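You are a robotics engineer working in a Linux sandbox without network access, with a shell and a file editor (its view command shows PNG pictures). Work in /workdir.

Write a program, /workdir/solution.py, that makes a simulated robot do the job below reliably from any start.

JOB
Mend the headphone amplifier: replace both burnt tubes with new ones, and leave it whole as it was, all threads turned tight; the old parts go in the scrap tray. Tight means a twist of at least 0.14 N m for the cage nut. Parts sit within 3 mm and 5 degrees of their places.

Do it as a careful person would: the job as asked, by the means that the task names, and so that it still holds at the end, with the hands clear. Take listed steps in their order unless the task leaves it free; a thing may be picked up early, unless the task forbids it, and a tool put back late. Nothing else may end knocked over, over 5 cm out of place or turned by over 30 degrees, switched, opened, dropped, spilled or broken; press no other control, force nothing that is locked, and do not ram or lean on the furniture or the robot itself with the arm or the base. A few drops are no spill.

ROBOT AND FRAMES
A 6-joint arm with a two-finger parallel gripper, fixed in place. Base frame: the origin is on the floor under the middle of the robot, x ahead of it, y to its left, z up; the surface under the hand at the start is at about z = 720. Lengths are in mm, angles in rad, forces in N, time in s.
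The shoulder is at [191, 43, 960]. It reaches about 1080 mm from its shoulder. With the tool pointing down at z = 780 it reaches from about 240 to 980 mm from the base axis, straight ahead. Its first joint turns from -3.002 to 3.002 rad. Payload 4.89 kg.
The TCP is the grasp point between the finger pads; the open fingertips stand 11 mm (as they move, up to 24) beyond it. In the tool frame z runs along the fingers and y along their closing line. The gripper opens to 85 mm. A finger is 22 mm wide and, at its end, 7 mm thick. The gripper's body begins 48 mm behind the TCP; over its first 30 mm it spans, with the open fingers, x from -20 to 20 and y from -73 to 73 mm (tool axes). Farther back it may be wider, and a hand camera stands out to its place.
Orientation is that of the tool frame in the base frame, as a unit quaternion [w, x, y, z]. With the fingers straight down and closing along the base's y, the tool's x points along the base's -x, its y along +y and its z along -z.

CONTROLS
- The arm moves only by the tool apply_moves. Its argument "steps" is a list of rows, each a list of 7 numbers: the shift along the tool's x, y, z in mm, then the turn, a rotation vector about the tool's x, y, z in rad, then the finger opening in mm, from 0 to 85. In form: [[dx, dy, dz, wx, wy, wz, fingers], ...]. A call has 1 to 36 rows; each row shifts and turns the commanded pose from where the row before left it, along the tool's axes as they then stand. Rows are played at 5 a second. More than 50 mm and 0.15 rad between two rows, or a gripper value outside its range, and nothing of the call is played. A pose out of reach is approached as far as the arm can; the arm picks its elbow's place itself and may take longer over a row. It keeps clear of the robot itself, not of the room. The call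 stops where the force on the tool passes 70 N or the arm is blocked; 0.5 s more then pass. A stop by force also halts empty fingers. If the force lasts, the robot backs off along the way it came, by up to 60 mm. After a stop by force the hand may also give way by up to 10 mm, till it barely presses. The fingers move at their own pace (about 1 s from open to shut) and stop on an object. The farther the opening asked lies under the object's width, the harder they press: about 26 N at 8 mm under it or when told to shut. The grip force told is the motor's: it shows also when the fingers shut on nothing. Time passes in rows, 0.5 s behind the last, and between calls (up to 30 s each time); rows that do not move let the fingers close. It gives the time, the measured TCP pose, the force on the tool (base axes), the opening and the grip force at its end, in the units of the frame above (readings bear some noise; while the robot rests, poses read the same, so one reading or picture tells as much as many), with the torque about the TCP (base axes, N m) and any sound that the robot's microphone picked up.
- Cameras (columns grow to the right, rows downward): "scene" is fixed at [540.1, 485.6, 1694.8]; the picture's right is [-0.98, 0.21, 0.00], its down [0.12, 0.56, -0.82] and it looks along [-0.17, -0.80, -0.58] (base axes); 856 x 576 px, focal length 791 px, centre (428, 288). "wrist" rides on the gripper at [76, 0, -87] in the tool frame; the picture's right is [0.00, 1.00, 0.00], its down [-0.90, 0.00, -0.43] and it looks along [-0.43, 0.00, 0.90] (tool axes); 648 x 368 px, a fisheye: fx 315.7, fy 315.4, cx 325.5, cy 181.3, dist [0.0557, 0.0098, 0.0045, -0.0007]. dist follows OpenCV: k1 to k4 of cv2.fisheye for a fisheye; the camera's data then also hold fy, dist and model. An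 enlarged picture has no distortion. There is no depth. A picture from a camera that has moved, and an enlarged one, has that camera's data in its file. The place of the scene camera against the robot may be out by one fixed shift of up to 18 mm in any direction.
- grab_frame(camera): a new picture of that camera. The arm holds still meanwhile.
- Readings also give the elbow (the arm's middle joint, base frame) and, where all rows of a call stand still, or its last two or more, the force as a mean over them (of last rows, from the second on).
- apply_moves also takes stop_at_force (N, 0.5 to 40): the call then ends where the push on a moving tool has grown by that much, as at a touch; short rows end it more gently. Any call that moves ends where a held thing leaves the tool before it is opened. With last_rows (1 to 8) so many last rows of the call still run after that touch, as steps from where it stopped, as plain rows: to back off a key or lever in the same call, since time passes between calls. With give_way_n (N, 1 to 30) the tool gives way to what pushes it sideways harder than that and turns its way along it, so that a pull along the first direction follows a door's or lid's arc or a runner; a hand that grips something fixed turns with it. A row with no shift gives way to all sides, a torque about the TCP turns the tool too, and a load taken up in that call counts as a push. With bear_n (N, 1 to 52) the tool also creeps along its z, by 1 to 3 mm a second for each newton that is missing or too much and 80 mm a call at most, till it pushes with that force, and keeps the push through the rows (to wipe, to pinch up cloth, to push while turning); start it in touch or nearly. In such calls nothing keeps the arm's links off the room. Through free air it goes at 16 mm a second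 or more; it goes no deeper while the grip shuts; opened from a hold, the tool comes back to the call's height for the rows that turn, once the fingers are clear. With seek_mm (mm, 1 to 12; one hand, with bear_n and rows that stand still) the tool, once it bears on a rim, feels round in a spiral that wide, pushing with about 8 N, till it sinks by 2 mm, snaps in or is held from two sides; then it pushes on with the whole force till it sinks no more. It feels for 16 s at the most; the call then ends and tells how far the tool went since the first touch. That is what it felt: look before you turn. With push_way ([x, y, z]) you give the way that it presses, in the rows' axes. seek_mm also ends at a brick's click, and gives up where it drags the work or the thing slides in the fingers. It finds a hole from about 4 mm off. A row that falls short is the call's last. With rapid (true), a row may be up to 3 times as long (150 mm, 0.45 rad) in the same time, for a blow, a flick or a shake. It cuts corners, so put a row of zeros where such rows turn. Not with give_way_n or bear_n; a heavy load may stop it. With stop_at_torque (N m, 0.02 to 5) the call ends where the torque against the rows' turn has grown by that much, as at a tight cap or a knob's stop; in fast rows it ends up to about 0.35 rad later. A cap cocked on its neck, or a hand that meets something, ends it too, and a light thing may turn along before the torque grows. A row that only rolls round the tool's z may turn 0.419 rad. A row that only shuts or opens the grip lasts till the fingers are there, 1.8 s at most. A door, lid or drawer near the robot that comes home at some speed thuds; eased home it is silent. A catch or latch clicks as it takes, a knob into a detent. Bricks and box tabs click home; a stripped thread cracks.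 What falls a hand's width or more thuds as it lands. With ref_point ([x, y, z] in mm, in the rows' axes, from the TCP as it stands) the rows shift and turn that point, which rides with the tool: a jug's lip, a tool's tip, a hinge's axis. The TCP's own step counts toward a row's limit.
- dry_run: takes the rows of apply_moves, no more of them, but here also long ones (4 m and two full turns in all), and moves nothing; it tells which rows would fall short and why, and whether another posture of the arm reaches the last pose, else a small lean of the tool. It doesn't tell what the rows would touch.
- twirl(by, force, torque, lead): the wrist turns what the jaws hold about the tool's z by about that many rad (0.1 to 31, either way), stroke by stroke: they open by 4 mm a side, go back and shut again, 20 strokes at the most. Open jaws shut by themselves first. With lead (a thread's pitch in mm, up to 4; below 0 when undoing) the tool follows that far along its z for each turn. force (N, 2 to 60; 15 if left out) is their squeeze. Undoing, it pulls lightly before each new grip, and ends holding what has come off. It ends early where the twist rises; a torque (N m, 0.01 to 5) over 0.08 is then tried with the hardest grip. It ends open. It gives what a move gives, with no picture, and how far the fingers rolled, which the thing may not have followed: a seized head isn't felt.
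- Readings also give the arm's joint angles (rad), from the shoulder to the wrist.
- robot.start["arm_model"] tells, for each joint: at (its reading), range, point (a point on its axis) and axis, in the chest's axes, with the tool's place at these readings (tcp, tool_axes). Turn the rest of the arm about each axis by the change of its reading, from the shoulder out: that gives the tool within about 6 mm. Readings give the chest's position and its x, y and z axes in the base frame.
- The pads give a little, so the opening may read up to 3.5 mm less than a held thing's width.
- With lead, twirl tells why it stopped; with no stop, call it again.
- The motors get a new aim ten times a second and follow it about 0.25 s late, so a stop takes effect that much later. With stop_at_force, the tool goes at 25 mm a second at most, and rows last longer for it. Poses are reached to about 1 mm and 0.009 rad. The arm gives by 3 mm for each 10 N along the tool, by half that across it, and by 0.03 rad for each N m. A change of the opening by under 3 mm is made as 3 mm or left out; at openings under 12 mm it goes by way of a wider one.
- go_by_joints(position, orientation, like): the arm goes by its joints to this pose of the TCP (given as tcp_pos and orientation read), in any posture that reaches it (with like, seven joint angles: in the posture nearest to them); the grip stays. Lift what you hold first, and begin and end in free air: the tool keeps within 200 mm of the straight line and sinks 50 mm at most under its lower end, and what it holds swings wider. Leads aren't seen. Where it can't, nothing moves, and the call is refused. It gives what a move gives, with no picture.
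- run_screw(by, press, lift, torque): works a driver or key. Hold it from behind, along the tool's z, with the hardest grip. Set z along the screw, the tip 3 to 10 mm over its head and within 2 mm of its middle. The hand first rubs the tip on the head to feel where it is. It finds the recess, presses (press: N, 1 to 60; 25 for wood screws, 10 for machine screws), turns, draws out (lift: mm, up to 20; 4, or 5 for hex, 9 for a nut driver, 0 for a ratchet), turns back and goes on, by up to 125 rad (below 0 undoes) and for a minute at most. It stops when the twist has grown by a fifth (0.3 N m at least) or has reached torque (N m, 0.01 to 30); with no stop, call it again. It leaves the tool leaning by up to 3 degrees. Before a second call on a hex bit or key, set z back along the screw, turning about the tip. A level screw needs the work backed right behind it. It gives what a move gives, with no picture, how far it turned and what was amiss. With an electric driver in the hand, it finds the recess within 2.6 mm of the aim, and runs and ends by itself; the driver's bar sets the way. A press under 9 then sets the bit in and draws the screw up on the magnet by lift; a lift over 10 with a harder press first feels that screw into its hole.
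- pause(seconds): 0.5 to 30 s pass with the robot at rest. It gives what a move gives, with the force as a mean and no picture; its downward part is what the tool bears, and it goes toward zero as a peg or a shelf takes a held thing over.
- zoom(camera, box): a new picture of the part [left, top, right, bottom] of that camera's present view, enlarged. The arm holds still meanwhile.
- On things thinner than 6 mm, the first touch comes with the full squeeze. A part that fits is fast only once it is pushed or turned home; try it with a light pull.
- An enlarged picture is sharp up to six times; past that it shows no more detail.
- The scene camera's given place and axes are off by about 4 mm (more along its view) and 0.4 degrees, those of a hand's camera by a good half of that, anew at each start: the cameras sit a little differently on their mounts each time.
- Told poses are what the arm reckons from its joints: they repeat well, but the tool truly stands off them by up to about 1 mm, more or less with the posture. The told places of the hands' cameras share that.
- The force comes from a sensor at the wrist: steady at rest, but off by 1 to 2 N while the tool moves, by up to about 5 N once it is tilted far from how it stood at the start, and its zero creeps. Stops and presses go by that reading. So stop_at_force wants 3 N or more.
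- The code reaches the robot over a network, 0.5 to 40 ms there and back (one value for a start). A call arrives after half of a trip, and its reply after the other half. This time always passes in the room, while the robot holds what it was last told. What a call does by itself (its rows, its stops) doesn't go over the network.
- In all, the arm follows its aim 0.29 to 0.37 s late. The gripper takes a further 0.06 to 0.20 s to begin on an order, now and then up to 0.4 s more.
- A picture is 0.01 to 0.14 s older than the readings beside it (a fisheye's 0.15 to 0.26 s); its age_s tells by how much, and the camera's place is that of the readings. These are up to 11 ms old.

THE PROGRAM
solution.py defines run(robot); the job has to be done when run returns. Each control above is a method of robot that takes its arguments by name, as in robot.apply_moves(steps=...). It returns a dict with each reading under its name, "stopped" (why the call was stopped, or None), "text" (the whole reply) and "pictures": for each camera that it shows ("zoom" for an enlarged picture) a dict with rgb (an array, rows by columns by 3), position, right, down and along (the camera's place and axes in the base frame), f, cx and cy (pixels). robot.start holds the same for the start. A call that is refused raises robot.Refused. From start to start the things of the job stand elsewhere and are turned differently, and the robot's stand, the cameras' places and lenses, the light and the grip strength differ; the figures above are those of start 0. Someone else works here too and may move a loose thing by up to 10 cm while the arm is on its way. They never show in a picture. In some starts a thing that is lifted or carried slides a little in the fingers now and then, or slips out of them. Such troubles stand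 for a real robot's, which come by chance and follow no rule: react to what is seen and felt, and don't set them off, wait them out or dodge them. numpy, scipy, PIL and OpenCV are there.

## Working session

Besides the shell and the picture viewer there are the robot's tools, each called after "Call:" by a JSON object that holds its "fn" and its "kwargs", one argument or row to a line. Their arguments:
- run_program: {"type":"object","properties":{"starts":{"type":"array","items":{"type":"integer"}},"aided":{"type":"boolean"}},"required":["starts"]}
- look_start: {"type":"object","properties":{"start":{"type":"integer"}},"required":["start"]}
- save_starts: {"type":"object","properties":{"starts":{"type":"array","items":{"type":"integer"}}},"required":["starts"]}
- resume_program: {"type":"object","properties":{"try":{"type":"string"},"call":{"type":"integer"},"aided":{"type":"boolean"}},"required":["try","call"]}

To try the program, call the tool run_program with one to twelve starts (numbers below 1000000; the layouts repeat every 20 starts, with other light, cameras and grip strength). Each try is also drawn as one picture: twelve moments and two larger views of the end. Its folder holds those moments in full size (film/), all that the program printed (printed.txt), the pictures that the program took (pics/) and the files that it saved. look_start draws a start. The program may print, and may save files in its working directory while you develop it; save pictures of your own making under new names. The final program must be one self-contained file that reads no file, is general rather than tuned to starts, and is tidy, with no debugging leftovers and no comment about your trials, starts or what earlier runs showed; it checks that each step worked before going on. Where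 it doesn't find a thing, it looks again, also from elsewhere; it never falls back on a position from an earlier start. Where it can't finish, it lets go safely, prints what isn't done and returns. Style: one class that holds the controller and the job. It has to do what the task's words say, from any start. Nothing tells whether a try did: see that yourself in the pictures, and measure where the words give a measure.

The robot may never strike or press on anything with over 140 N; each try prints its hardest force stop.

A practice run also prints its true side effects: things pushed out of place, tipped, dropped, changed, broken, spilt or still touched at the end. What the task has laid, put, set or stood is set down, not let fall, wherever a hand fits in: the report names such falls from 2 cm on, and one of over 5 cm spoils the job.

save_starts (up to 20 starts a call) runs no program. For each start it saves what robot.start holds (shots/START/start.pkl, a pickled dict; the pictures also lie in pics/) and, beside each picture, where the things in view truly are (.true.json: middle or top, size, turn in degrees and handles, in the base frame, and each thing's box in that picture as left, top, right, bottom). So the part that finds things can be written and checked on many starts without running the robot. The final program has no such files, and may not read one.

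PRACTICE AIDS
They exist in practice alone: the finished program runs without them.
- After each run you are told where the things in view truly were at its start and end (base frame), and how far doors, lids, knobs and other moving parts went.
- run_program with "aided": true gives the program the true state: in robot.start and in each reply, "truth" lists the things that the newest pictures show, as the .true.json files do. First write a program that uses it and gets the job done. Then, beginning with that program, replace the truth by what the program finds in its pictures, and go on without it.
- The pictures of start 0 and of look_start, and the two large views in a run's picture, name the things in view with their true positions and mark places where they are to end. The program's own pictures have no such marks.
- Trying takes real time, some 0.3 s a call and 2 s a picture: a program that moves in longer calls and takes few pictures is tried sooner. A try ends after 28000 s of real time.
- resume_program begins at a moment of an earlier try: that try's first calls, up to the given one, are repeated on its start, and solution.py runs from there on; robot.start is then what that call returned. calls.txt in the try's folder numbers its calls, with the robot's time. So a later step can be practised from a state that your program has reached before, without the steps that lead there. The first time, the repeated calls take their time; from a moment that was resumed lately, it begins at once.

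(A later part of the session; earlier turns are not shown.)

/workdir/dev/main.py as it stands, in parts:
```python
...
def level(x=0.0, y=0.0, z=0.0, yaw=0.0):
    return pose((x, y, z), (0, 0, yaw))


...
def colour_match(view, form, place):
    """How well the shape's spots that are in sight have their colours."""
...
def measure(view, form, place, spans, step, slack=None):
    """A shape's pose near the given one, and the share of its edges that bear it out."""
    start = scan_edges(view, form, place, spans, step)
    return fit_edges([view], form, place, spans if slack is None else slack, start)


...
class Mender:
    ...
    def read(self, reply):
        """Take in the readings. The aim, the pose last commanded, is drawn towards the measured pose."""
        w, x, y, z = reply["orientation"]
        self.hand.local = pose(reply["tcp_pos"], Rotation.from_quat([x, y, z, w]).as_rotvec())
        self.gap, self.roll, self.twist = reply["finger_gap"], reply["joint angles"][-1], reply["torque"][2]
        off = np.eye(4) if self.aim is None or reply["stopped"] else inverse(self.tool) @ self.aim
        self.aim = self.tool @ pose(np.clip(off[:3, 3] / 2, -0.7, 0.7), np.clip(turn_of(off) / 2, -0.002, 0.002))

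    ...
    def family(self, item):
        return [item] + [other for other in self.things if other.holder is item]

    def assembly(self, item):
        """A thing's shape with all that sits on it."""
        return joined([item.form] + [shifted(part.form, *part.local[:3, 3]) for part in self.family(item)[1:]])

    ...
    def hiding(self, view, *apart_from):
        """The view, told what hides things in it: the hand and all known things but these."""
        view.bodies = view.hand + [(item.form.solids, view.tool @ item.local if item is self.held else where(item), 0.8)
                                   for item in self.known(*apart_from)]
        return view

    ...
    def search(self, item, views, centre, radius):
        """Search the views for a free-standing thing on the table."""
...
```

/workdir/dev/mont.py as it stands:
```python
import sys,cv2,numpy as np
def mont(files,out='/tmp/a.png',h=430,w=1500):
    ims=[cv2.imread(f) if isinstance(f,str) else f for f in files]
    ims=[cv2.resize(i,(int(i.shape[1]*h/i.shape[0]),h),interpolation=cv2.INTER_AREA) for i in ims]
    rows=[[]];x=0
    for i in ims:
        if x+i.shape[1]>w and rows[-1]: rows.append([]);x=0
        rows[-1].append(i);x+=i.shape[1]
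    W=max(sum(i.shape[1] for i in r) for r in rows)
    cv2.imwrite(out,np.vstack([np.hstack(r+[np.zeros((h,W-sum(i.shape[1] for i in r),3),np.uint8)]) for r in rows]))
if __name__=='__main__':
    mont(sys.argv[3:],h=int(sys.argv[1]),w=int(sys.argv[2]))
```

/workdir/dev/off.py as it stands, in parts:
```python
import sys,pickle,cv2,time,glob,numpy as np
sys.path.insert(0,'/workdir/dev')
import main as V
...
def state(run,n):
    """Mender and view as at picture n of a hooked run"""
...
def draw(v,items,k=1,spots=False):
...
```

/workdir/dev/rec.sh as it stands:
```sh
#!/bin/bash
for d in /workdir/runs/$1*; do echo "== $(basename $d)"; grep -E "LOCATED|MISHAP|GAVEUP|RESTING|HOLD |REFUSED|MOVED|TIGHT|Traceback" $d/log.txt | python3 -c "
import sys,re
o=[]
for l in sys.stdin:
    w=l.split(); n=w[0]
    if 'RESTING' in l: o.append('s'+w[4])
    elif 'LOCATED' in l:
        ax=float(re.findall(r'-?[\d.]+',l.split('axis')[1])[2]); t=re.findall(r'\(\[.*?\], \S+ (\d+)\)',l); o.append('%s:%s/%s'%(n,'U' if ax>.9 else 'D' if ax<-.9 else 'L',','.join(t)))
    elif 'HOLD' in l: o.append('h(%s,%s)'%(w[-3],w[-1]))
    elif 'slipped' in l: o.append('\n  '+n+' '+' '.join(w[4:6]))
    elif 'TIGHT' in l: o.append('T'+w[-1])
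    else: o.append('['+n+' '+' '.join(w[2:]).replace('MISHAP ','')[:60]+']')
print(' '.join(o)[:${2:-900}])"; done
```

Call:
{"fn": "run_program", "kwargs": {
  "starts": [296,356,208,338,304,277,288,291,351,64,73,75],
  "aided": true
}}

```text
start 296: the program ran to its end; ended at 864 s after 479 calls; force stops 0; side effects: none; picture: runs/034_start296/film.png
truly, at the start (base frame, mm): headphone amplifier middle [776.0, -4.0, 802.0], turned -127.0 degrees; tube retainer middle [749.0, 16.0, 848.0], turned -127.0 degrees; tube cage middle [749.0, 16.0, 833.0], turned -127.0 degrees; new tube middle [823.0, -265.0, 770.0], turned -87.0 degrees; new tube middle [889.0, -261.0, 770.0], turned -87.0 degrees; cage nut middle [809.0, 95.0, 885.0], turned -127.0 degrees; cage nut middle [689.0, -62.0, 885.0], turned -127.0 degrees; burnt tube middle [769.0, 42.0, 807.0], turned -127.0 degrees; burnt tube middle [730.0, -9.0, 807.0], turned -127.0 degrees; scrap tray top [875.0, 325.0, 724.0], turned -116.0 degrees
truly, at the end (base frame, mm): headphone amplifier middle [776.0, -4.0, 802.0], turned -127.0 degrees; tube retainer middle [749.0, 16.0, 848.0], turned -127.0 degrees; tube cage middle [749.0, 16.0, 833.0], turned -127.0 degrees; new tube middle [769.0, 42.0, 807.0], turned 7.0 degrees; new tube middle [730.0, -9.0, 807.0], turned -53.0 degrees; cage nut middle [809.0, 95.0, 885.0], turned -78.0 degrees; cage nut middle [689.0, -62.0, 885.0], turned 176.0 degrees; burnt tube middle [843.0, 337.0, 764.0], turned -116.0 degrees; burnt tube middle [899.0, 292.0, 764.0], turned -176.0 degrees; scrap tray top [875.0, 325.0, 724.0], turned -116.0 degrees; tube stand middle [856.0, -263.0, 730.0], turned -87.0 degrees; amplifier leaflet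 middle [1064.0, -4.0, 853.0], turned -92.0 degrees
Done. The cage nuts took 0.30 and 0.27 N m.

start 356: the program ran to its end; ended at 933 s after 499 calls; force stops 0; side effects: none; picture: runs/034_start356/film.png
truly, at the start (base frame, mm): headphone amplifier middle [776.0, -4.0, 802.0], turned -127.0 degrees; tube retainer middle [749.0, 16.0, 848.0], turned -127.0 degrees; tube cage middle [749.0, 16.0, 833.0], turned -127.0 degrees; new tube middle [823.0, -265.0, 770.0], turned -87.0 degrees; new tube middle [889.0, -261.0, 770.0], turned -87.0 degrees; cage nut middle [809.0, 95.0, 885.0], turned -127.0 degrees; cage nut middle [689.0, -62.0, 885.0], turned -127.0 degrees; burnt tube middle [769.0, 42.0, 807.0], turned -127.0 degrees; burnt tube middle [730.0, -9.0, 807.0], turned -127.0 degrees; scrap tray top [875.0, 325.0, 724.0], turned -116.0 degrees; tour t-shirt middle [670.0, 462.0, 757.0], its own corners (two of the hem, then the upper outer ends) [[660.0, 378.0, 722.0], [643.0, 470.0, 722.0], [771.0, 479.0, 721.0], [595.0, 405.0, 721.0]], the middle of its top edge [739.0, 550.0, 727.0], 17% lying open
truly, at the end (base frame, mm): headphone amplifier middle [776.0, -4.0, 802.0], turned -127.0 degrees; tube retainer middle [749.0, 16.0, 848.0], turned -128.0 degrees; tube cage middle [749.0, 17.0, 833.0], turned -127.0 degrees; new tube middle [730.0, -9.0, 807.0], turned -52.0 degrees; cage nut middle [809.0, 95.0, 885.0], turned -119.0 degrees; cage nut middle [689.0, -62.0, 885.0], turned 171.0 degrees; burnt tube middle [843.0, 341.0, 764.0], turned -116.0 degrees; burnt tube middle [900.0, 294.0, 764.0], turned -86.0 degrees; scrap tray top [875.0, 325.0, 724.0], turned -116.0 degrees; tube stand middle [856.0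, -263.0, 730.0], turned -86.0 degrees; amplifier leaflet middle [1064.0, -4.0, 853.0], turned -92.0 degrees
Trying again: the cage slipped out of the fingers.
Done. The cage nuts took 0.26 and 0.30 N m.

start 208: the program ran to its end; ended at 879 s after 478 calls; force stops 0; side effects: none; picture: runs/034_start208/film.png
truly, at the start (base frame, mm): headphone amplifier middle [646.0, -102.0, 802.0], turned -87.0 degrees; tube retainer middle [612.0, -103.0, 848.0], turned -87.0 degrees; tube cage middle [612.0, -103.0, 833.0], turned -87.0 degrees; new tube middle [791.0, -301.0, 770.0], turned -86.0 degrees; new tube middle [857.0, -297.0, 770.0], turned -86.0 degrees; cage nut middle [607.0, -4.0, 885.0], turned -87.0 degrees; cage nut middle [617.0, -202.0, 885.0], turned -87.0 degrees; burnt tube middle [611.0, -71.0, 807.0], turned -87.0 degrees; burnt tube middle [614.0, -135.0, 807.0], turned -87.0 degrees; scrap tray top [887.0, 286.0, 724.0], turned -111.0 degrees; folded tour t-shirt middle [731.0, -491.0, 772.0], turned -90.0 degrees; folded tour t-shirt middle [727.0, -489.0, 751.0], turned -89.0 degrees; folded tour t-shirt middle [727.0, -495.0, 730.0], turned -91.0 degrees; tube stand middle [824.0, -299.0, 730.0], turned -86.0 degrees
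truly, at the end (base frame, mm): headphone amplifier middle [646.0, -102.0, 802.0], turned -87.0 degrees; tube retainer middle [612.0, -104.0, 848.0], turned -87.0 degrees; tube cage middle [613.0, -104.0, 833.0], turned -87.0 degrees; new tube middle [611.0, -71.0, 807.0], turned -26.0 degrees; new tube middle [614.0, -135.0, 807.0], turned -27.0 degrees; cage nut middle [607.0, -4.0, 885.0], turned -80.0 degrees; cage nut middle [617.0, -202.0, 885.0], turned 70.0 degrees; burnt tube middle [853.0, 299.0, 764.0], turned -51.0 degrees; burnt tube middle [911.0, 256.0, 764.0], turned -21.0 degrees; scrap tray top [887.0, 286.0, 724.0], turned -111.0 degrees; tube stand middle [824.0, -300.0, 730.0], turned -87.0 degrees; folded tour t-shirt middle [731.0, -491.0, 772.0], turned -90.0 degrees; folded tour t-shirt middle [727.0, -489.0, 751.0], turned -89.0 degrees
Trying again: the cap is not where it should be.
Done. The cage nuts took 0.25 and 0.22 N m.

start 338: the program ran to its end; ended at 836 s after 462 calls; force stops 0; side effects: none; picture: runs/034_start338/film.png
truly, at the start (base frame, mm): headphone amplifier middle [542.0, -375.0, 802.0], turned 164.0 degrees; tube retainer middle [551.0, -343.0, 848.0], turned 164.0 degrees; tube cage middle [551.0, -343.0, 833.0], turned 164.0 degrees; new tube middle [386.0, -623.0, 770.0], turned -139.0 degrees; new tube middle [430.0, -673.0, 770.0], turned -139.0 degrees; cage nut middle [647.0, -369.0, 885.0], turned 164.0 degrees; cage nut middle [456.0, -316.0, 885.0], turned 164.0 degrees; burnt tube middle [582.0, -351.0, 807.0], turned 164.0 degrees; burnt tube middle [520.0, -334.0, 807.0], turned 164.0 degrees; scrap tray top [769.0, -205.0, 724.0], turned -119.0 degrees; folded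 tour t-shirt middle [205.0, -687.0, 772.0], turned -135.0 degrees
truly, at the end (base frame, mm): headphone amplifier middle [542.0, -375.0, 802.0], turned 164.0 degrees; tube retainer middle [551.0, -342.0, 848.0], turned 165.0 degrees; tube cage middle [551.0, -344.0, 833.0], turned 164.0 degrees; new tube middle [582.0, -351.0, 807.0], turned -60.0 degrees; new tube middle [520.0, -334.0, 807.0], turned -121.0 degrees; cage nut middle [647.0, -369.0, 885.0], turned -71.0 degrees; cage nut middle [456.0, -316.0, 885.0], turned 93.0 degrees; burnt tube middle [796.0, -223.0, 764.0], turned -179.0 degrees; burnt tube middle [737.0, -189.0, 764.0], turned -179.0 degrees; scrap tray top [769.0, -205.0, 724.0], turned -119.0 degrees
Done. The cage nuts took 0.28 and 0.25 N m.

start 304: the program ran to its end; ended at 870 s after 459 calls; force stops 0; side effects: none; picture: runs/034_start304/film.png
truly, at the start (base frame, mm): headphone amplifier middle [334.0, 454.0, 802.0], turned -49.0 degrees; tube cage middle [308.0, 431.0, 833.0], turned -49.0 degrees; new tube middle [732.0, 290.0, 770.0], turned -29.0 degrees; new tube middle [764.0, 348.0, 770.0], turned -29.0 degrees; cage nut middle [243.0, 506.0, 885.0], turned -49.0 degrees; cage nut middle [374.0, 357.0, 885.0], turned -49.0 degrees; scrap tray top [346.0, 737.0, 724.0], turned -25.0 degrees
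truly, at the end (base frame, mm): headphone amplifier middle [333.0, 454.0, 802.0], turned -49.0 degrees; tube cage middle [307.0, 432.0, 833.0], turned -49.0 degrees; new tube middle [329.0, 407.0, 807.0], turned -109.0 degrees; cage nut middle [243.0, 506.0, 885.0], turned -146.0 degrees; cage nut middle [373.0, 357.0, 885.0], turned 177.0 degrees; burnt tube middle [361.0, 770.0, 764.0], turned -25.0 degrees; burnt tube middle [331.0, 705.0, 764.0], turned -84.0 degrees; scrap tray top [346.0, 737.0, 724.0], turned -25.0 degrees
Done. The cage nuts took 0.26 and 0.33 N m.

start 277: the program ran to its end; ended at 847 s after 457 calls; force stops 0; side effects: none; picture: runs/034_start277/film.png
truly, at the start (base frame, mm): headphone amplifier middle [393.0, 542.0, 802.0], turned -36.0 degrees; tube cage middle [373.0, 514.0, 833.0], turned -36.0 degrees; new tube middle [751.0, 385.0, 770.0], turned -35.0 degrees; new tube middle [789.0, 439.0, 770.0], turned -35.0 degrees; cage nut middle [293.0, 573.0, 885.0], turned -36.0 degrees; cage nut middle [452.0, 455.0, 885.0], turned -36.0 degrees; burnt tube middle [347.0, 533.0, 807.0], turned -36.0 degrees; burnt tube middle [399.0, 495.0, 807.0], turned -36.0 degrees; scrap tray top [460.0, 851.0, 724.0], turned -43.0 degrees; tour t-shirt middle [147.0, 801.0, 757.0], its own corners (two of the hem, then the upper outer ends) [[200.0, 734.0, 722.0], [122.0, 786.0, 722.0], [207.0, 884.0, 721.0], [135.0, 707.0, 721.0]], the middle of its top edge [134.0, 911.0, 727.0], 17% lying open
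truly, at the end (base frame, mm): headphone amplifier middle [393.0, 542.0, 802.0], turned -36.0 degrees; tube cage middle [374.0, 514.0, 833.0], turned -36.0 degrees; new tube middle [347.0, 533.0, 807.0], turned -81.0 degrees; new tube middle [399.0, 495.0, 807.0], turned -96.0 degrees; cage nut middle [293.0, 573.0, 885.0], turned -151.0 degrees; cage nut middle [453.0, 456.0, 885.0], turned -167.0 degrees; burnt tube middle [439.0, 823.0, 764.0], turned -101.0 degrees; burnt tube middle [484.0, 874.0, 764.0], turned 20.0 degrees; scrap tray top [460.0, 851.0, 724.0], turned -43.0 degrees
Done. The cage nuts took 0.24 and 0.26 N m.

start 288: the program ran to its end; ended at 861 s after 452 calls; force stops 0; side effects: none; picture: runs/034_start288/film.png
truly, at the start (base frame, mm): headphone amplifier middle [646.0, -102.0, 802.0], turned -87.0 degrees; tube retainer middle [612.0, -103.0, 848.0], turned -87.0 degrees; tube cage middle [612.0, -103.0, 833.0], turned -87.0 degrees; new tube middle [791.0, -301.0, 770.0], turned -86.0 degrees; new tube middle [857.0, -297.0, 770.0], turned -86.0 degrees; cage nut middle [607.0, -4.0, 885.0], turned -87.0 degrees; cage nut middle [617.0, -202.0, 885.0], turned -87.0 degrees; burnt tube middle [611.0, -71.0, 807.0], turned -87.0 degrees; burnt tube middle [614.0, -135.0, 807.0], turned -87.0 degrees; scrap tray top [887.0, 286.0, 724.0], turned -111.0 degrees
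truly, at the end (base frame, mm): headphone amplifier middle [646.0, -101.0, 802.0], turned -87.0 degrees; tube cage middle [613.0, -103.0, 833.0], turned -87.0 degrees; new tube middle [614.0, -135.0, 807.0], turned -26.0 degrees; cage nut middle [607.0, -4.0, 885.0], turned -80.0 degrees; cage nut middle [617.0, -202.0, 885.0], turned 114.0 degrees; burnt tube middle [856.0, 299.0, 764.0], turned -51.0 degrees; burnt tube middle [915.0, 258.0, 764.0], turned -21.0 degrees; scrap tray top [887.0, 286.0, 724.0], turned -111.0 degrees; tube stand middle [824.0, -299.0, 730.0], turned -86.0 degrees; folded tour t-shirt middle [731.0, -491.0, 772.0], turned -90.0 degrees; folded tour t-shirt middle [727.0, -489.0, 751.0], turned -89.0 degrees
Done. The cage nuts took 0.28 and 0.27 N m.

start 291: the program ran to its end; ended at 845 s after 466 calls; force stops 0; side effects: none; picture: runs/034_start291/film.png
truly, at the start (base frame, mm): headphone amplifier middle [831.0, -93.0, 802.0], turned -126.0 degrees; tube retainer middle [803.0, -73.0, 848.0], turned -126.0 degrees; tube cage middle [803.0, -73.0, 833.0], turned -126.0 degrees; new tube middle [849.0, -299.0, 770.0], turned -86.0 degrees; new tube middle [915.0, -294.0, 770.0], turned -86.0 degrees; cage nut middle [861.0, 7.0, 885.0], turned -126.0 degrees; cage nut middle [745.0, -153.0, 885.0], turned -126.0 degrees; burnt tube middle [784.0, -99.0, 807.0], turned -126.0 degrees; scrap tray top [919.0, 240.0, 724.0], turned -83.0 degrees
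truly, at the end (base frame, mm): headphone amplifier middle [831.0, -93.0, 802.0], turned -126.0 degrees; tube cage middle [803.0, -73.0, 833.0], turned -126.0 degrees; cage nut middle [745.0, -153.0, 885.0], turned -65.0 degrees; burnt tube middle [883.0, 234.0, 764.0], turned -113.0 degrees; burnt tube middle [953.0, 243.0, 764.0], turned 7.0 degrees; tube stand middle [882.0, -296.0, 730.0], turned -86.0 degrees; amplifier leaflet middle [1107.0, -93.0, 853.0], turned -88.0 degrees; folded tour t-shirt middle [781.0, -491.0, 772.0], turned -90.0 degrees
Done. The cage nuts took 0.23 and 0.22 N m.

start 351: the program ran to its end; ended at 854 s after 472 calls; force stops 0; side effects: none; picture: runs/034_start351/film.png
truly, at the start (base frame, mm): headphone amplifier middle [831.0, -93.0, 802.0], turned -126.0 degrees; tube retainer middle [803.0, -73.0, 848.0], turned -126.0 degrees; tube cage middle [803.0, -73.0, 833.0], turned -126.0 degrees; new tube middle [849.0, -299.0, 770.0], turned -86.0 degrees; new tube middle [915.0, -294.0, 770.0], turned -86.0 degrees; cage nut middle [861.0, 7.0, 885.0], turned -126.0 degrees; cage nut middle [745.0, -153.0, 885.0], turned -126.0 degrees; burnt tube middle [822.0, -47.0, 807.0], turned -126.0 degrees; burnt tube middle [784.0, -99.0, 807.0], turned -126.0 degrees; scrap tray top [919.0, 240.0, 724.0], turned -83.0 degrees
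truly, at the end (base frame, mm): headphone amplifier middle [831.0, -93.0, 802.0], turned -126.0 degrees; tube cage middle [803.0, -73.0, 833.0], turned -126.0 degrees; new tube middle [784.0, -99.0, 807.0], turned 129.0 degrees; cage nut middle [861.0, 7.0, 885.0], turned -68.0 degrees; cage nut middle [745.0, -153.0, 885.0], turned -92.0 degrees; burnt tube middle [883.0, 235.0, 764.0], turned -113.0 degrees; burnt tube middle [953.0, 244.0, 764.0], turned 7.0 degrees; scrap tray top [919.0, 240.0, 724.0], turned -83.0 degrees; tube stand middle [882.0, -296.0, 730.0], turned -86.0 degrees; amplifier leaflet middle [1107.0, -93.0, 853.0], turned -88.0 degrees; folded tour t-shirt middle [781.0, -491.0, 772.0], turned -90.0 degrees
Done. The cage nuts took 0.28 and 0.26 N m.

start 64: the program ran to its end; ended at 854 s after 461 calls; force stops 0; side effects: none; picture: runs/034_start64/film.png
truly, at the start (base frame, mm): headphone amplifier middle [334.0, 454.0, 802.0], turned -49.0 degrees; tube retainer middle [308.0, 431.0, 848.0], turned -49.0 degrees; tube cage middle [308.0, 431.0, 833.0], turned -49.0 degrees; new tube middle [732.0, 290.0, 770.0], turned -29.0 degrees; new tube middle [764.0, 348.0, 770.0], turned -29.0 degrees; cage nut middle [243.0, 506.0, 885.0], turned -49.0 degrees; cage nut middle [374.0, 357.0, 885.0], turned -49.0 degrees; burnt tube middle [287.0, 455.0, 807.0], turned -49.0 degrees; burnt tube middle [330.0, 407.0, 807.0], turned -49.0 degrees; scrap tray top [346.0, 737.0, 724.0], turned -25.0 degrees; tube stand middle [748.0, 319.0, 730.0], turned -29.0 degrees; amplifier leaflet middle [750.0, 598.0, 853.0], turned -48.0 degrees
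truly, at the end (base frame, mm): headphone amplifier middle [334.0, 454.0, 802.0], turned -49.0 degrees; tube retainer middle [308.0, 431.0, 848.0], turned -49.0 degrees; tube cage middle [309.0, 431.0, 833.0], turned -49.0 degrees; new tube middle [329.0, 407.0, 807.0], turned 41.0 degrees; new tube middle [287.0, 455.0, 807.0], turned 26.0 degrees; cage nut middle [243.0, 505.0, 885.0], turned 33.0 degrees; cage nut middle [373.0, 357.0, 885.0], turned -134.0 degrees; burnt tube middle [361.0, 769.0, 764.0], turned -25.0 degrees; burnt tube middle [332.0, 703.0, 764.0], turned -85.0 degrees; scrap tray top [346.0, 737.0, 724.0], turned -25.0 degrees
Done. The cage nuts took 0.23 and 0.31 N m.

start 73: the program ran to its end; ended at 900 s after 483 calls; force stops 0; side effects: none; picture: runs/034_start73/film.png
truly, at the start (base frame, mm): headphone amplifier middle [459.0, -408.0, 802.0], turned -168.0 degrees; tube retainer middle [452.0, -375.0, 848.0], turned -168.0 degrees; tube cage middle [452.0, -375.0, 833.0], turned -168.0 degrees; new tube middle [344.0, -721.0, 770.0], turned -128.0 degrees; new tube middle [396.0, -761.0, 770.0], turned -128.0 degrees; cage nut middle [548.0, -353.0, 885.0], turned -168.0 degrees; cage nut middle [355.0, -396.0, 885.0], turned -168.0 degrees; burnt tube middle [483.0, -368.0, 807.0], turned -168.0 degrees; burnt tube middle [420.0, -382.0, 807.0], turned -168.0 degrees; scrap tray top [773.0, -327.0, 724.0], turned -134.0 degrees
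truly, at the end (base frame, mm): headphone amplifier middle [459.0, -408.0, 802.0], turned -167.0 degrees; tube retainer middle [451.0, -375.0, 848.0], turned -167.0 degrees; tube cage middle [451.0, -376.0, 833.0], turned -168.0 degrees; new tube middle [483.0, -368.0, 807.0], turned -123.0 degrees; new tube middle [420.0, -382.0, 807.0], turned -93.0 degrees; cage nut middle [548.0, -353.0, 885.0], turned -73.0 degrees; cage nut middle [355.0, -396.0, 885.0], turned 122.0 degrees; burnt tube middle [745.0, -305.0, 764.0], turned -133.0 degrees; burnt tube middle [798.0, -351.0, 764.0], turned 168.0 degrees; scrap tray top [773.0, -327.0, 724.0], turned -134.0 degrees
truly, parts that move: brown fan box right side turns from 90 (shut) to 0 (open) degrees: 0 at the start, 0 to 0 on the way, 0 at the end
Trying again: the cap is not where it should be.
Done. The cage nuts took 0.26 and 0.27 N m.

start 75: the program ran to its end; ended at 861 s after 458 calls; force stops 0; side effects: none; picture: runs/034_start75/film.png
truly, at the start (base frame, mm): headphone amplifier middle [452.0, 557.0, 802.0], turned -22.0 degrees; tube retainer middle [439.0, 526.0, 848.0], turned -22.0 degrees; tube cage middle [439.0, 526.0, 833.0], turned -22.0 degrees; new tube middle [654.0, 427.0, 770.0], turned -54.0 degrees; new tube middle [707.0, 466.0, 770.0], turned -54.0 degrees; cage nut middle [347.0, 563.0, 885.0], turned -22.0 degrees; cage nut middle [530.0, 488.0, 885.0], turned -22.0 degrees; burnt tube middle [409.0, 538.0, 807.0], turned -22.0 degrees; burnt tube middle [468.0, 514.0, 807.0], turned -22.0 degrees; scrap tray top [302.0, 865.0, 724.0], turned -56.0 degrees
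truly, at the end (base frame, mm): headphone amplifier middle [452.0, 557.0, 802.0], turned -22.0 degrees; tube retainer middle [439.0, 526.0, 848.0], turned -22.0 degrees; tube cage middle [439.0, 526.0, 833.0], turned -22.0 degrees; new tube middle [409.0, 538.0, 807.0], turned -67.0 degrees; new tube middle [468.0, 514.0, 807.0], turned -128.0 degrees; cage nut middle [347.0, 563.0, 885.0], turned 32.0 degrees; cage nut middle [530.0, 488.0, 885.0], turned 177.0 degrees; burnt tube middle [262.0, 836.0, 764.0], turned 34.0 degrees; burnt tube middle [330.0, 883.0, 764.0], turned 34.0 degrees; scrap tray top [302.0, 865.0, 724.0], turned -56.0 degrees; tube stand middle [681.0, 446.0, 730.0], turned -54.0 degrees; amplifier leaflet middle [629.0, 763.0, 853.0], turned -46.0 degrees; folded tour t-shirt middle [723.0, 240.0, 772.0], turned -45.0 degrees; folded tour t-shirt middle [719.0, 239.0, 751.0], turned -44.0 degrees
Done. The cage nuts took 0.25 and 0.27 N m.
```

```bash
cd /workdir; dev/rec.sh 034; cat dev/sum.sh; for s in 208 73; do echo "--- $s"; grep -n "MISHAP" -B16 -A14 runs/034_start$s/log.txt | cut -c1-200; done
```

```text
== 034_start208
[283 the cap is not where it should be] s0.76 301:U/0 T0.26 T0.22
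== 034_start277
T0.24 T0.26
== 034_start288
T0.28 T0.26
== 034_start291
T0.18 T0.22
== 034_start296
T0.28 T0.25
== 034_start304
T0.26 T0.31
== 034_start338
T0.3 T0.27
== 034_start351
T0.32 T0.27
== 034_start356

  135 cage slipped 145:U/6 h(0.11,74) 166:U/0 T0.27 T0.32
== 034_start64
T0.22 T0.31
== 034_start73
[288 the cap is not where it should be] s0.74 306:U/0 T0.25 T0.27
== 034_start75
T0.25 T0.26
#!/bin/bash
# summary of hooked runs: dev/sum.sh 009
for d in /workdir/runs/$1*; do echo "== $(basename $d) $(grep -c . $d/log.txt) lines; $(grep END $d/log.txt | cut -c1-30); $(head -c 150 $d/printed.txt)"; grep -E "MISHAP|REACH|LOCATED|HOLD |MOVED|REFUSED|Traceback|lower_onto False|check_hold False|press_home False|confirm False" $d/log.txt | tr -s ' ' | cut -c1-${3:-110} | head -${2:-8}; done
--- 208
483- 277  520.8    . 1  [612.2, -105.9, 868.2] F [-0.1, -0.5, -0.9] Tz 0.0 g 47.9 j7 -2.047  
484- 278  522.4    . 5  [611.9, -105.6, 909.6] F [0.3, -0.3, -1.0] Tz -0.03 g 47.9 j7 -2.047  
485- 278  522.4     T tube retainer [612.0, -104.0, 848.0] -87.0 0 [844.0, 852.0]
486- 278  522.4  < lower_onto True
487- 278  522.4 > inspect retainer
488- 279  522.4  fit v279 n246 q0.93 (610.9 -104.7 844.0 y-87.2 t0.0) d [ 0.87  0.33 -0.  ] [ 0.  -0.  -0.2] col 0.71
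489- 279  522.4 > pick cap
490- 279  522.4  > reach_for cap
491- 280  525.2   . 10  [799.4, -130.8, 928.0] F [0.6, 0.1, -0.5] Tz 0.0 g 30.1 j7 -1.925  
492- 280  525.2   > find cap
493- 281  525.2    > confirm cap  (799.7 -130.7 720.0 y90.0 t0.0)
494- 281  525.2     fit v281 n83 q0.53 (799.0 -130.5 720.0 y90.0 t0.0) d [0.24 0.73 0.  ] [-0.  0. -0.] col 0.98
495- 281  525.2    < confirm True
496- 282  527.5   . 8  [800.2, -131.2, 789.9] F [0.2, -0.8, 0.0] Tz 0.0 g 30.1 j7 -1.925  
497- 282  527.5   > inspect cap
498- 283  527.5    fit v283 n83 q0.00 (799.7 -130.7 720.0 y90.0 t0.0) d [0. 0. 0.] [0. 0. 0.] col 0.52
499: 283  527.5    MISHAP the cap is not where it should be
500- 283  527.5      T headphone amplifier [646.0, -102.0, 802.0] -87.0 0 [720.0, 884.0]
501- 283  527.5      T tube retainer [612.0, -104.0, 848.0] -87.0 0 [844.0, 852.0]
502- 283  527.5      T tube cage [700.0, 150.0, 786.0] -15.0 0 [720.0, 852.0]
503- 283  527.5      T new tube [611.0, -71.0, 807.0] -26.0 0 [767.0, 847.0]
504- 283  527.5      T new tube [614.0, -135.0, 807.0] -27.0 0 [767.0, 847.0]
505- 283  527.5      T retainer cap [840.0, -198.0, 727.0] -88.0 0 [720.0, 735.0]
506- 283  527.5      T retainer cap [800.0, -67.0, 727.0] -75.0 0 [720.0, 735.0]
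507- 283  527.5      T cage nut [660.0, -320.0, 727.0] -173.0 0 [720.0, 735.0]
508- 283  527.5      T cage nut [599.0, -331.0, 727.0] 172.0 0 [720.0, 735.0]
509- 283  527.5      T burnt tube [853.0, 299.0, 764.0] -51.0 0 [724.0, 804.0]
510- 283  527.5      T burnt tube [911.0, 256.0, 764.0] -21.0 0 [724.0, 804.0]
511- 283  527.5      T scrap tray [887.0, 286.0, 734.0] -111.0 0 []
512- 283  527.5      T tube stand [824.0, -300.0, 730.0] -87.0 0 [720.0, 740.0]
513- 283  527.5 > draw_back
--- 73
488- 282  533.1    . 1  [451.3, -375.7, 865.7] F [0.9, 0.8, -0.7] Tz 0.0 g 48.0 j7 -1.239  
489- 283  534.8    . 5  [451.2, -375.6, 910.1] F [0.2, 0.2, -1.4] Tz -0.02 g 48.0 j7 -1.239  
490- 283  534.8     T tube retainer [451.0, -375.0, 848.0] -167.0 0 [844.0, 852.0]
491- 283  534.8  < lower_onto True
492- 283  534.8 > inspect retainer
493- 284  534.8  fit v284 n230 q0.98 (452.0 -376.7 844.0 y-167.5 t0.0) d [ 0.06  0.43 -0.  ] [-0.   -0.    0.07] col 0.73
494- 284  534.8 > pick cap
495- 284  534.8  > reach_for cap
496- 285  537.5   . 9  [509.3, -240.5, 926.9] F [0.0, -0.5, -1.2] Tz -0.01 g 30.0 j7 -1.278  
497- 285  537.5   > find cap
498- 286  537.5    > confirm cap  (509.4 -241.1 720.0 y15.0 t0.0)
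499- 286  537.5     fit v286 n68 q0.75 (509.6 -241.5 720.0 y15.0 t0.0) d [ 0.15 -0.42  0.  ] [ 0. -0. -0.] col 0.99
500- 286  537.5    < confirm True
501- 287  539.9   . 8  [509.9, -241.3, 789.3] F [0.6, 0.5, -1.1] Tz 0.0 g 30.0 j7 -1.281  
502- 287  539.9   > inspect cap
503- 288  539.9    fit v288 n82 q0.01 (511.4 -240.9 720.0 y15.0 t0.0) d [ 2.   -0.28  0.  ] [0. 0. 0.] col 0.53
504: 288  539.9    MISHAP the cap is not where it should be
505- 288  539.9      T headphone amplifier [459.0, -408.0, 802.0] -167.0 0 [720.0, 884.0]
506- 288  539.9      T tube retainer [451.0, -375.0, 848.0] -167.0 0 [844.0, 852.0]
507- 288  539.9      T tube cage [260.0, -529.0, 786.0] 105.0 0 [720.0, 852.0]
508- 288  539.9      T new tube [483.0, -368.0, 807.0] -123.0 0 [767.0, 847.0]
509- 288  539.9      T new tube [420.0, -382.0, 807.0] -93.0 0 [767.0, 847.0]
510- 288  539.9      T retainer cap [571.0, -178.0, 727.0] -164.0 0 [720.0, 735.0]
511- 288  539.9      T retainer cap [418.0, -579.0, 727.0] -120.0 0 [720.0, 735.0]
512- 288  539.9      T cage nut [570.0, -219.0, 727.0] -128.0 0 [720.0, 735.0]
513- 288  539.9      T cage nut [629.0, -240.0, 727.0] -128.0 0 [720.0, 735.0]
514- 288  539.9      T burnt tube [745.0, -305.0, 764.0] -133.0 0 [724.0, 804.0]
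515- 288  539.9      T burnt tube [798.0, -351.0, 764.0] 168.0 0 [724.0, 804.0]
516- 288  539.9      T scrap tray [773.0, -327.0, 734.0] -134.0 0 []
517- 288  539.9      T scrap tray [773.0, -327.0, 734.0] -134.0 0 [720.0, 748.0]
518- 288  539.9 > draw_back
```

```bash
cd /workdir; sed -n 1,80p dev/hook.py | cut -c1-220
```

```text
# ======== dev hook ========
import time as _time, pickle as _pickle, traceback as _tb
_LOG=open('log.txt','w'); _S=SimpleNamespace(m=None,n=0,t=0,truth=[],pic=0,depth=0,last={},seen={})
np.set_printoptions(precision=2,suppress=True,linewidth=200)
def _log(*a): print(f'{_S.n:4d} {_S.t:6.1f}'+' '*_S.depth,*a,file=_LOG,flush=True)
def _p(P): return '(%.1f %.1f %.1f y%.1f t%.1f)'%(*P[:3,3],np.degrees(yaw_of(P)),np.degrees(np.arccos(min(1,abs(P[2,2])))))
class _Spy:
    def __init__(s,r): s.r=r; s.start=r.start; s.Refused=r.Refused
    def __getattr__(s,name):
        def f(**k):
            try: r=getattr(s.r,name)(**k)
            except s.r.Refused as e: _log('REFUSED',name,str(e)[:300],k); raise
            _S.n+=1; _S.t=r.get('time_s',_S.t)
            if 'truth' in r:
                _S.truth=r['truth']
                for t in r['truth']:
                    if t['name']=='scrap tray' and 'top' in t: t['centre']=t['top'][:2]+[734.]; t['tilt']=0; t['foot_top_z']=[]
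                    if t['name'] in('headphone amplifier','tube stand','scrap tray','amplifier leaflet') and 'centre' in t:
                        o=_S.seen.get(t['name'])
                        if o is not None and np.linalg.norm(np.array(o)-t['centre'])>2.1: _log('MOVED',t['name'],o,t['centre'],t['yaw'])
                        if o is None or np.linalg.norm(np.array(o)-t['centre'])>2.1: _S.seen[t['name']]=t['centre']
            if 'tcp_pos' in r:
                _log('.',len(k.get('steps',[])),{a:b for a,b in k.items() if a!='steps'} or '',r['tcp_pos'],'F',r['force'],'Tz',r['torque'][2],'g',r['finger_gap'],'j7',r['joint angles'][-1],(r['stopped'] or '')[8:75],r.g
                if any(a.startswith('out of reach') for a in r): _log('REACH',[(a,b) for a,b in r.items() if a.startswith('out of')],r['joint angles'])
                if r['stopped'] and 'as much as was asked' not in r['stopped'] and 'amount asked' not in r['stopped']: _log('STOP',r['stopped'],'|',r['text'][-200:].replace('\n',' / '))
            else:
                _S.pic=_S.n; _S.picture=list(r['pictures'].values())[0]
            return r
        return f
def _wrap(name):
    f=getattr(Mender,name)
    def g(self,*a,**k):
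        _log('>',name,*[x.name if hasattr(x,'name') else _p(x) if isinstance(x,np.ndarray) and x.shape==(4,4) else '' for x in a]); _S.depth+=1
        try: r=f(self,*a,**k)
        except RuntimeError as e:
            if not hasattr(e,'told'): e.told=1; _log('MISHAP',e); _truth(None)
            raise
        finally: _S.depth-=1
        if name in('confirm','search','check_hold','lower_onto','press_home'): _log('<',name,r)
        if name=='settle': _log('< miss',level(yaw=-posture(a[0]).bearing)[:3,:3]@(self.tool[:3,3]-a[0][:3,3]))
        if name=='check_hold': _log('  hold',_p(self.held.local)); _truth(self.held)
        if name.startswith('locate'):
            _log('LOCATED',a[0].name,apply(r,(0,0,height_of(a[0].form)/2)),_p(r),'amp',apply(inverse(self.amplifier.local),apply(r,(0,0,height_of(a[0].form)/2))),*[(t['centre'],t['yaw'],t['tilt']) for t in _S.truth if t[
        if name=='tighten': _log('TIGHT',self.twist)
        if name=='calibrate': _log('  mount',self.mount[:3,3],np.degrees(turn_of(self.mount)))
        if name in('withdraw',): _truth(None,self.tool)
        return r
    setattr(Mender,name,g)
def _truth(item,near=None):
    for t in _S.truth:
        if 'centre' not in t: continue
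        P=where(item) if item else near
        if (P is None and t['name'] not in('amplifier leaflet',) and 'shirt' not in t['name']) or (P is not None and np.linalg.norm(P[:2,3]-t['centre'][:2])<10):
            _log('  T',t['name'],t['centre'],t['yaw'],t['tilt'],t['foot_top_z'],*(['est',_p(P)] if item else []))
for _n in('survey','calibrate','pick','reach_for','withdraw','tighten','park','shelve','scrap','mount_part','aim_at','lower_onto','press_home','unscrew','screw_on','set_down','find','search','confirm','check_hold','settl
    if hasattr(Mender,_n): _wrap(_n)
_look=Mender.look
def _look2(self,*a,**k):
    v=_look(self,*a,**k); v.n=_S.n; v.rgb=np.ascontiguousarray(_S.picture['rgb'][:,:,::-1]); v.draw=v.rgb.copy()
    d={a:b for a,b in _S.picture.items() if a!='rgb'}
    st=dict(pic=d,tool=self.tool,gap=self.gap,mount=self.mount,green=self.green,truth=_S.truth,opening=self.opening,roll=self.roll,
        things=[(t.name,None if t.holder is None else 'hand' if t.holder is self.hand else [u is t.holder for u in self.things].index(True),t.local,getattr(t,'lost',False)) for t in self.things],free=np.packbits(self.fre
    _pickle.dump(st,open(f'v{v.n:04d}.pkl','wb')); cv2.imwrite(f'v{v.n:04d}.jpg',v.rgb,[cv2.IMWRITE_JPEG_QUALITY,96]); return v
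Mender.look=_look2
_fit=fit_edges
def fit_edges(views,form,place,slack,start=None):
    P,q=_fit(views,form,place,slack,start); d=inverse(place)@P; view=views[-1]
    p,px,n,sc=visible_edges(view,form,P)
    _log(f'fit v{view.n} n{len(p)} q{q:.2f}',_p(P),'d',d[:3,3],np.degrees(turn_of(d)),'col %.2f'%colour_match(view,form,P) if form.spots else '')
    return P,q
_rs=resting
def resting(*a):
    global _log
    l=_log; _log=lambda *a:0
    try: r=_rs(*a)
    finally: _log=l
    _log('RESTING share %.2f'%r[0],r[1][:3,3],r[1][:3,2]); return r
_bh=Mender.best_hold
```

```bash
cd /workdir; python3 - <<'E'
import glob,re,collections
for d in sorted(glob.glob('runs/034_*')):
    L=open(d+'/log.txt').read().split('\n'); M=collections.defaultdict(list); F=[]
    for i,l in enumerate(L[:-1]):
        m=re.search(r'> (confirm|inspect|check_hold) ?([a-z ]*)',l)
        if m and ' fit ' in L[i+1]:
            q=float(re.search(r' q([\d.]+)',L[i+1]).group(1)); c=re.search(r'col ([\d.]+)',L[i+1]); k=m.group(1)[:4]+':'+m.group(2).strip().replace(' ','_')[:9]
            if 'False' in L[i+2] or 'MISHAP' in L[i+2]: F.append((l.split()[0],k,q,c and c.group(1)))
            else: M[k].append((q,float(c.group(1)) if c else 1))
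    print(d[14:],' '.join('%s %.2f%s'%(k,min(v)[0],'/c%.2f'%min(c for q,c in v) if k.startswith('conf') else '') for k,v in M.items() if min(v)[0]<.62 or (k.startswith('conf') and min(c for q,c in v)<.62)),'FALSE',F)
E
```

```text
208 conf:amplifier 0.57/c0.51 insp:cap 0.53 insp:burnt_tub 0.60 chec: 0.55 conf:cap 0.53/c0.98 conf:cage_nut 0.58/c0.96 FALSE [('282', 'insp:cap', 0.0, '0.52')]
277 conf:scrap_tra 0.45/c0.81 chec: 0.57 FALSE []
288  FALSE []
291 conf:amplifier 0.54/c0.67 conf:scrap_tra 0.55/c0.90 conf:tube_stan 0.59/c0.89 chec: 0.50 conf:cage_nut 0.61/c0.99 FALSE []
296 conf:amplifier 0.73/c0.61 conf:scrap_tra 0.55/c0.79 FALSE [('334', 'conf:cage', 0.38, '0.49'), ('336', 'conf:cage', 0.29, '0.58')]
304 insp:retainer 0.61 FALSE []
338 conf:scrap_tra 0.57/c0.91 FALSE []
351 conf:amplifier 0.60/c0.64 FALSE [('210', 'conf:amplifier', 0.66, '0.53'), ('267', 'conf:amplifier', 0.59, '0.54')]
356 conf:amplifier 0.62/c0.49 conf:scrap_tra 0.54/c0.80 conf:tube_stan 0.66/c0.53 conf:cap 0.55/c0.95 FALSE [('262', 'conf:tube_stan', 0.67, '0.45'), ('273', 'conf:amplifier', 0.72, '0.45'), ('306', 'conf:amplifier', 0.64, '0.50')]
64 conf:amplifier 0.60/c0.66 conf:tube_stan 0.61/c0.82 conf:cap 0.76/c0.57 FALSE []
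73  FALSE [('287', 'insp:cap', 0.01, '0.53')]
75  FALSE []
```

```bash
cd /workdir; grep -nE "confirm|fit v|search" runs/034_start296/log.txt | awk -F: '{split($2,a," "); if (a[1]>=332 && a[1]<=345) print}' | cut -c1-150; grep -nE "confirm scrap" -A2 runs/034_start277/log.txt | cut -c1-150; grep -E "confirm|fit v|search" runs/034_start356/log.txt | awk '{if (($1>=260 && $1<=282)||($1>=305 && $1<=312)) print}' | cut -c1-140;  cat > /tmp/v3.py <<'E'
import sys; sys.path.insert(0,'/workdir/dev')
from off import *
T=[]
for run,n,name in eval(sys.argv[1]):
    m,v=state(run,n); it={'cage':m.cage,'tray':m.tray,'amp':m.amplifier,'stand':m.stand}[name]; m.hiding(v,*m.family(it))
    if it.local is None:
        t=[t for t in v.truth if t['name']=='scrap tray'][0]; it.local=level(*t['centre'][:2],720,np.radians(t['yaw']))
    f=m.assembly(it); P,q=measure(v,f,it.local,[7,7,0,0,0,.06],1.5); im=draw(v,[(f,P)],1.25,True); cv2.putText(im,f'{run} {n} q{q:.2f} c{colour_match(v,f,P):.2f}',(4,18),0,.6,(255,0,0),2); T.append(im)
while len(T)%2: T.append(0*T[0])
cv2.imwrite('/tmp/v3.png',np.vstack([np.hstack(T[i:i+2]) for i in range(0,len(T),2)]))
E
ls runs/034_start277/v*.pkl | head -8
```

```text
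597: 332  596.3  fit v332 n83 q0.96 (707.3 -40.7 853.0 y-127.1 t0.0) d [ 0.33  0.05 -0.  ] [ 0. -0.  0.] col 0.46
602: 334  599.1    > confirm cage  (651.3 159.2 720.0 y-120.3 t0.0)
603: 334  599.1     fit v334 n314 q0.38 (638.7 160.1 720.0 y-119.5 t0.0) d [  5.67 -11.31   0.  ] [0.   0.   0.79] col 0.49
604: 334  599.1    < confirm False
606: 336  602.1    > confirm cage  (651.3 159.2 720.0 y-120.3 t0.0)
607: 336  602.1     fit v336 n406 q0.29 (638.4 156.8 720.0 y-118.5 t0.0) d [ 8.65 -9.95 -0.  ] [-0.   -0.    1.81] col 0.58
608: 336  602.1    < confirm False
609: 336  602.1    > search cage   
610: 336  602.1     > confirm cage  (671.3 219.2 720.0 y-120.3 t0.0) 
611: 336  602.1      fit v336 n406 q0.80 (672.4 220.2 720.0 y-119.2 t0.0) d [-1.41  0.46 -0.  ] [-0.   -0.    1.04] col 0.92
612: 336  602.1     < confirm True
613: 336  602.1    < search True
616: 338  605.3    > confirm cage  (672.4 220.2 720.0 y-119.2 t0.0)
617: 338  605.3     fit v338 n311 q0.94 (673.1 220.9 720.0 y-119.4 t0.0) d [-0.87  0.27 -0.  ] [ 0.   -0.   -0.22] col 0.97
618: 338  605.3    < confirm True
621: 340  607.4    fit v340 n322 q0.94 (673.0 221.2 720.0 y-119.4 t0.0) d [-1.17  0.04 -0.  ] [ 0.   -0.   -0.14] col 0.98
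18:   9   13.5   > confirm scrap tray  (463.3 853.2 720.0 y138.0 t0.0) 
19-   9   13.5    fit v7 n296 q0.59 (468.6 843.9 720.0 y137.6 t0.0) d [-10.08   3.34  -0.  ] [-0.    0.   -0.44] col 0.84
20-   9   13.5   < confirm True
--
309: 201  385.9   > confirm scrap tray  (468.6 843.9 720.0 y137.6 t0.0)
310- 201  385.9    fit v201 n214 q0.45 (462.5 848.2 720.0 y139.9 t0.0) d [ 7.38  0.98 -0.  ] [-0.    0.    2.32] col 0.93
311- 201  385.9   < confirm True
--
340: 218  420.7   > confirm scrap tray  (462.5 848.2 720.0 y139.9 t0.0)
341- 218  420.7    fit v218 n311 q0.57 (463.1 849.0 720.0 y140.5 t0.0) d [ 0.04 -0.98  0.  ] [ 0.   -0.    0.65] col 0.81
342- 218  420.7   < confirm True
 262  513.5    > confirm tube stand  (857.0 -261.1 720.0 y-86.4 t0.0)
 262  513.5     fit v262 n387 q0.67 (855.9 -262.0 720.0 y-86.5 t0.0) d [ 0.83 -1.14  0.  ] [-0.   -0.   -0.13] col 0.45
 262  513.5    < confirm False
 264  516.0    > confirm tube stand  (857.0 -261.1 720.0 y-86.4 t0.0)
 264  516.0     fit v264 n384 q0.66 (856.1 -261.6 720.0 y-86.4 t0.0) d [ 0.47 -0.92  0.  ] [-0.   -0.   -0.02] col 0.69
 264  516.0    < confirm True
 266  519.9    fit v266 n163 q0.78 (823.1 -263.8 730.0 y-86.4 t0.0) d [ 0.58 -0.97 -0.  ] [0. 0. 0.] 
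 273  534.0   > confirm amplifier  (749.4 18.0 720.0 y-127.4 t0.0)
 273  534.0    fit v273 n592 q0.72 (749.2 18.2 720.0 y-127.6 t0.0) d [ 0.03 -0.3  -0.  ] [ 0.    0.   -0.19] col 0.45
 273  534.0   < confirm False
 275  537.2   > confirm amplifier  (749.4 18.0 720.0 y-127.4 t0.0)
 275  537.2    fit v275 n872 q0.79 (749.0 18.5 720.0 y-127.4 t0.0) d [-0.14 -0.64  0.  ] [-0.    0.    0.04] col 0.63
 275  537.2   < confirm True
 277  540.2    fit v277 n117 q0.92 (770.2 45.3 877.4 y52.3 t0.4) d [ 2.33  0.49 -0.33] [ 0.06 -0.5   0.  ] 
 277  540.2   fit v277 n115 q0.86 (749.2 17.8 720.0 y-127.4 t0.0) d [ 0.31 -0.03 -0.  ] [ 0.   -0.    0.05] col 0.56
 277  540.2   fit v277 n61 q0.97 (749.2 17.8 720.0 y-127.4 t0.0) d [ 0.02 -0.01 -0.  ] [-0. -0.  0.] 
 306  588.5    > confirm amplifier  (749.0 17.8 720.0 y-127.4 t0.0)
 306  588.5     fit v306 n893 q0.64 (749.3 17.6 720.0 y-127.4 t0.0) d [-0.02  0.33  0.  ] [ 0.    0.   -0.06] col 0.50
 306  588.5    < confirm False
 308  591.8    > confirm amplifier  (749.0 17.8 720.0 y-127.4 t0.0)
 308  591.8     fit v308 n1072 q0.75 (748.7 18.3 720.0 y-127.5 t0.0) d [-0.26 -0.61  0.  ] [ 0.    0.   -0.13] col 0.58
 308  591.8    < confirm True
 310  595.5    fit v310 n290 q0.89 (814.2 -30.8 816.4 y-127.5 t0.0) d [-0.41  0.07 -0.  ] [-0.   -0.   -0.05] col 0.69
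runs/034_start277/v0003.pkl
runs/034_start277/v0005.pkl
runs/034_start277/v0007.pkl
runs/034_start277/v0009.pkl
runs/034_start277/v0011.pkl
runs/034_start277/v0013.pkl
runs/034_start277/v0015.pkl
runs/034_start277/v0017.pkl
```

```bash
cd /workdir; python3 /tmp/v3.py "[('034_start277',201,'tray'),('034_start277',218,'tray'),('034_start356',273,'amp'),('034_start356',262,'stand')]"; grep -h "confirm scrap" -A1 runs/02[02]_*/log.txt runs/034*/log.txt | grep -o " q[0-9.]*" | sort | uniq -c | head -14 | tr '\n' ' '
```

```text
      1  q0.45       1  q0.51       1  q0.52       1  q0.54       3  q0.55       5  q0.57       3  q0.59       3  q0.60       2  q0.61       1  q0.62       4  q0.63       3  q0.64       3  q0.65       2  q0.66 
```

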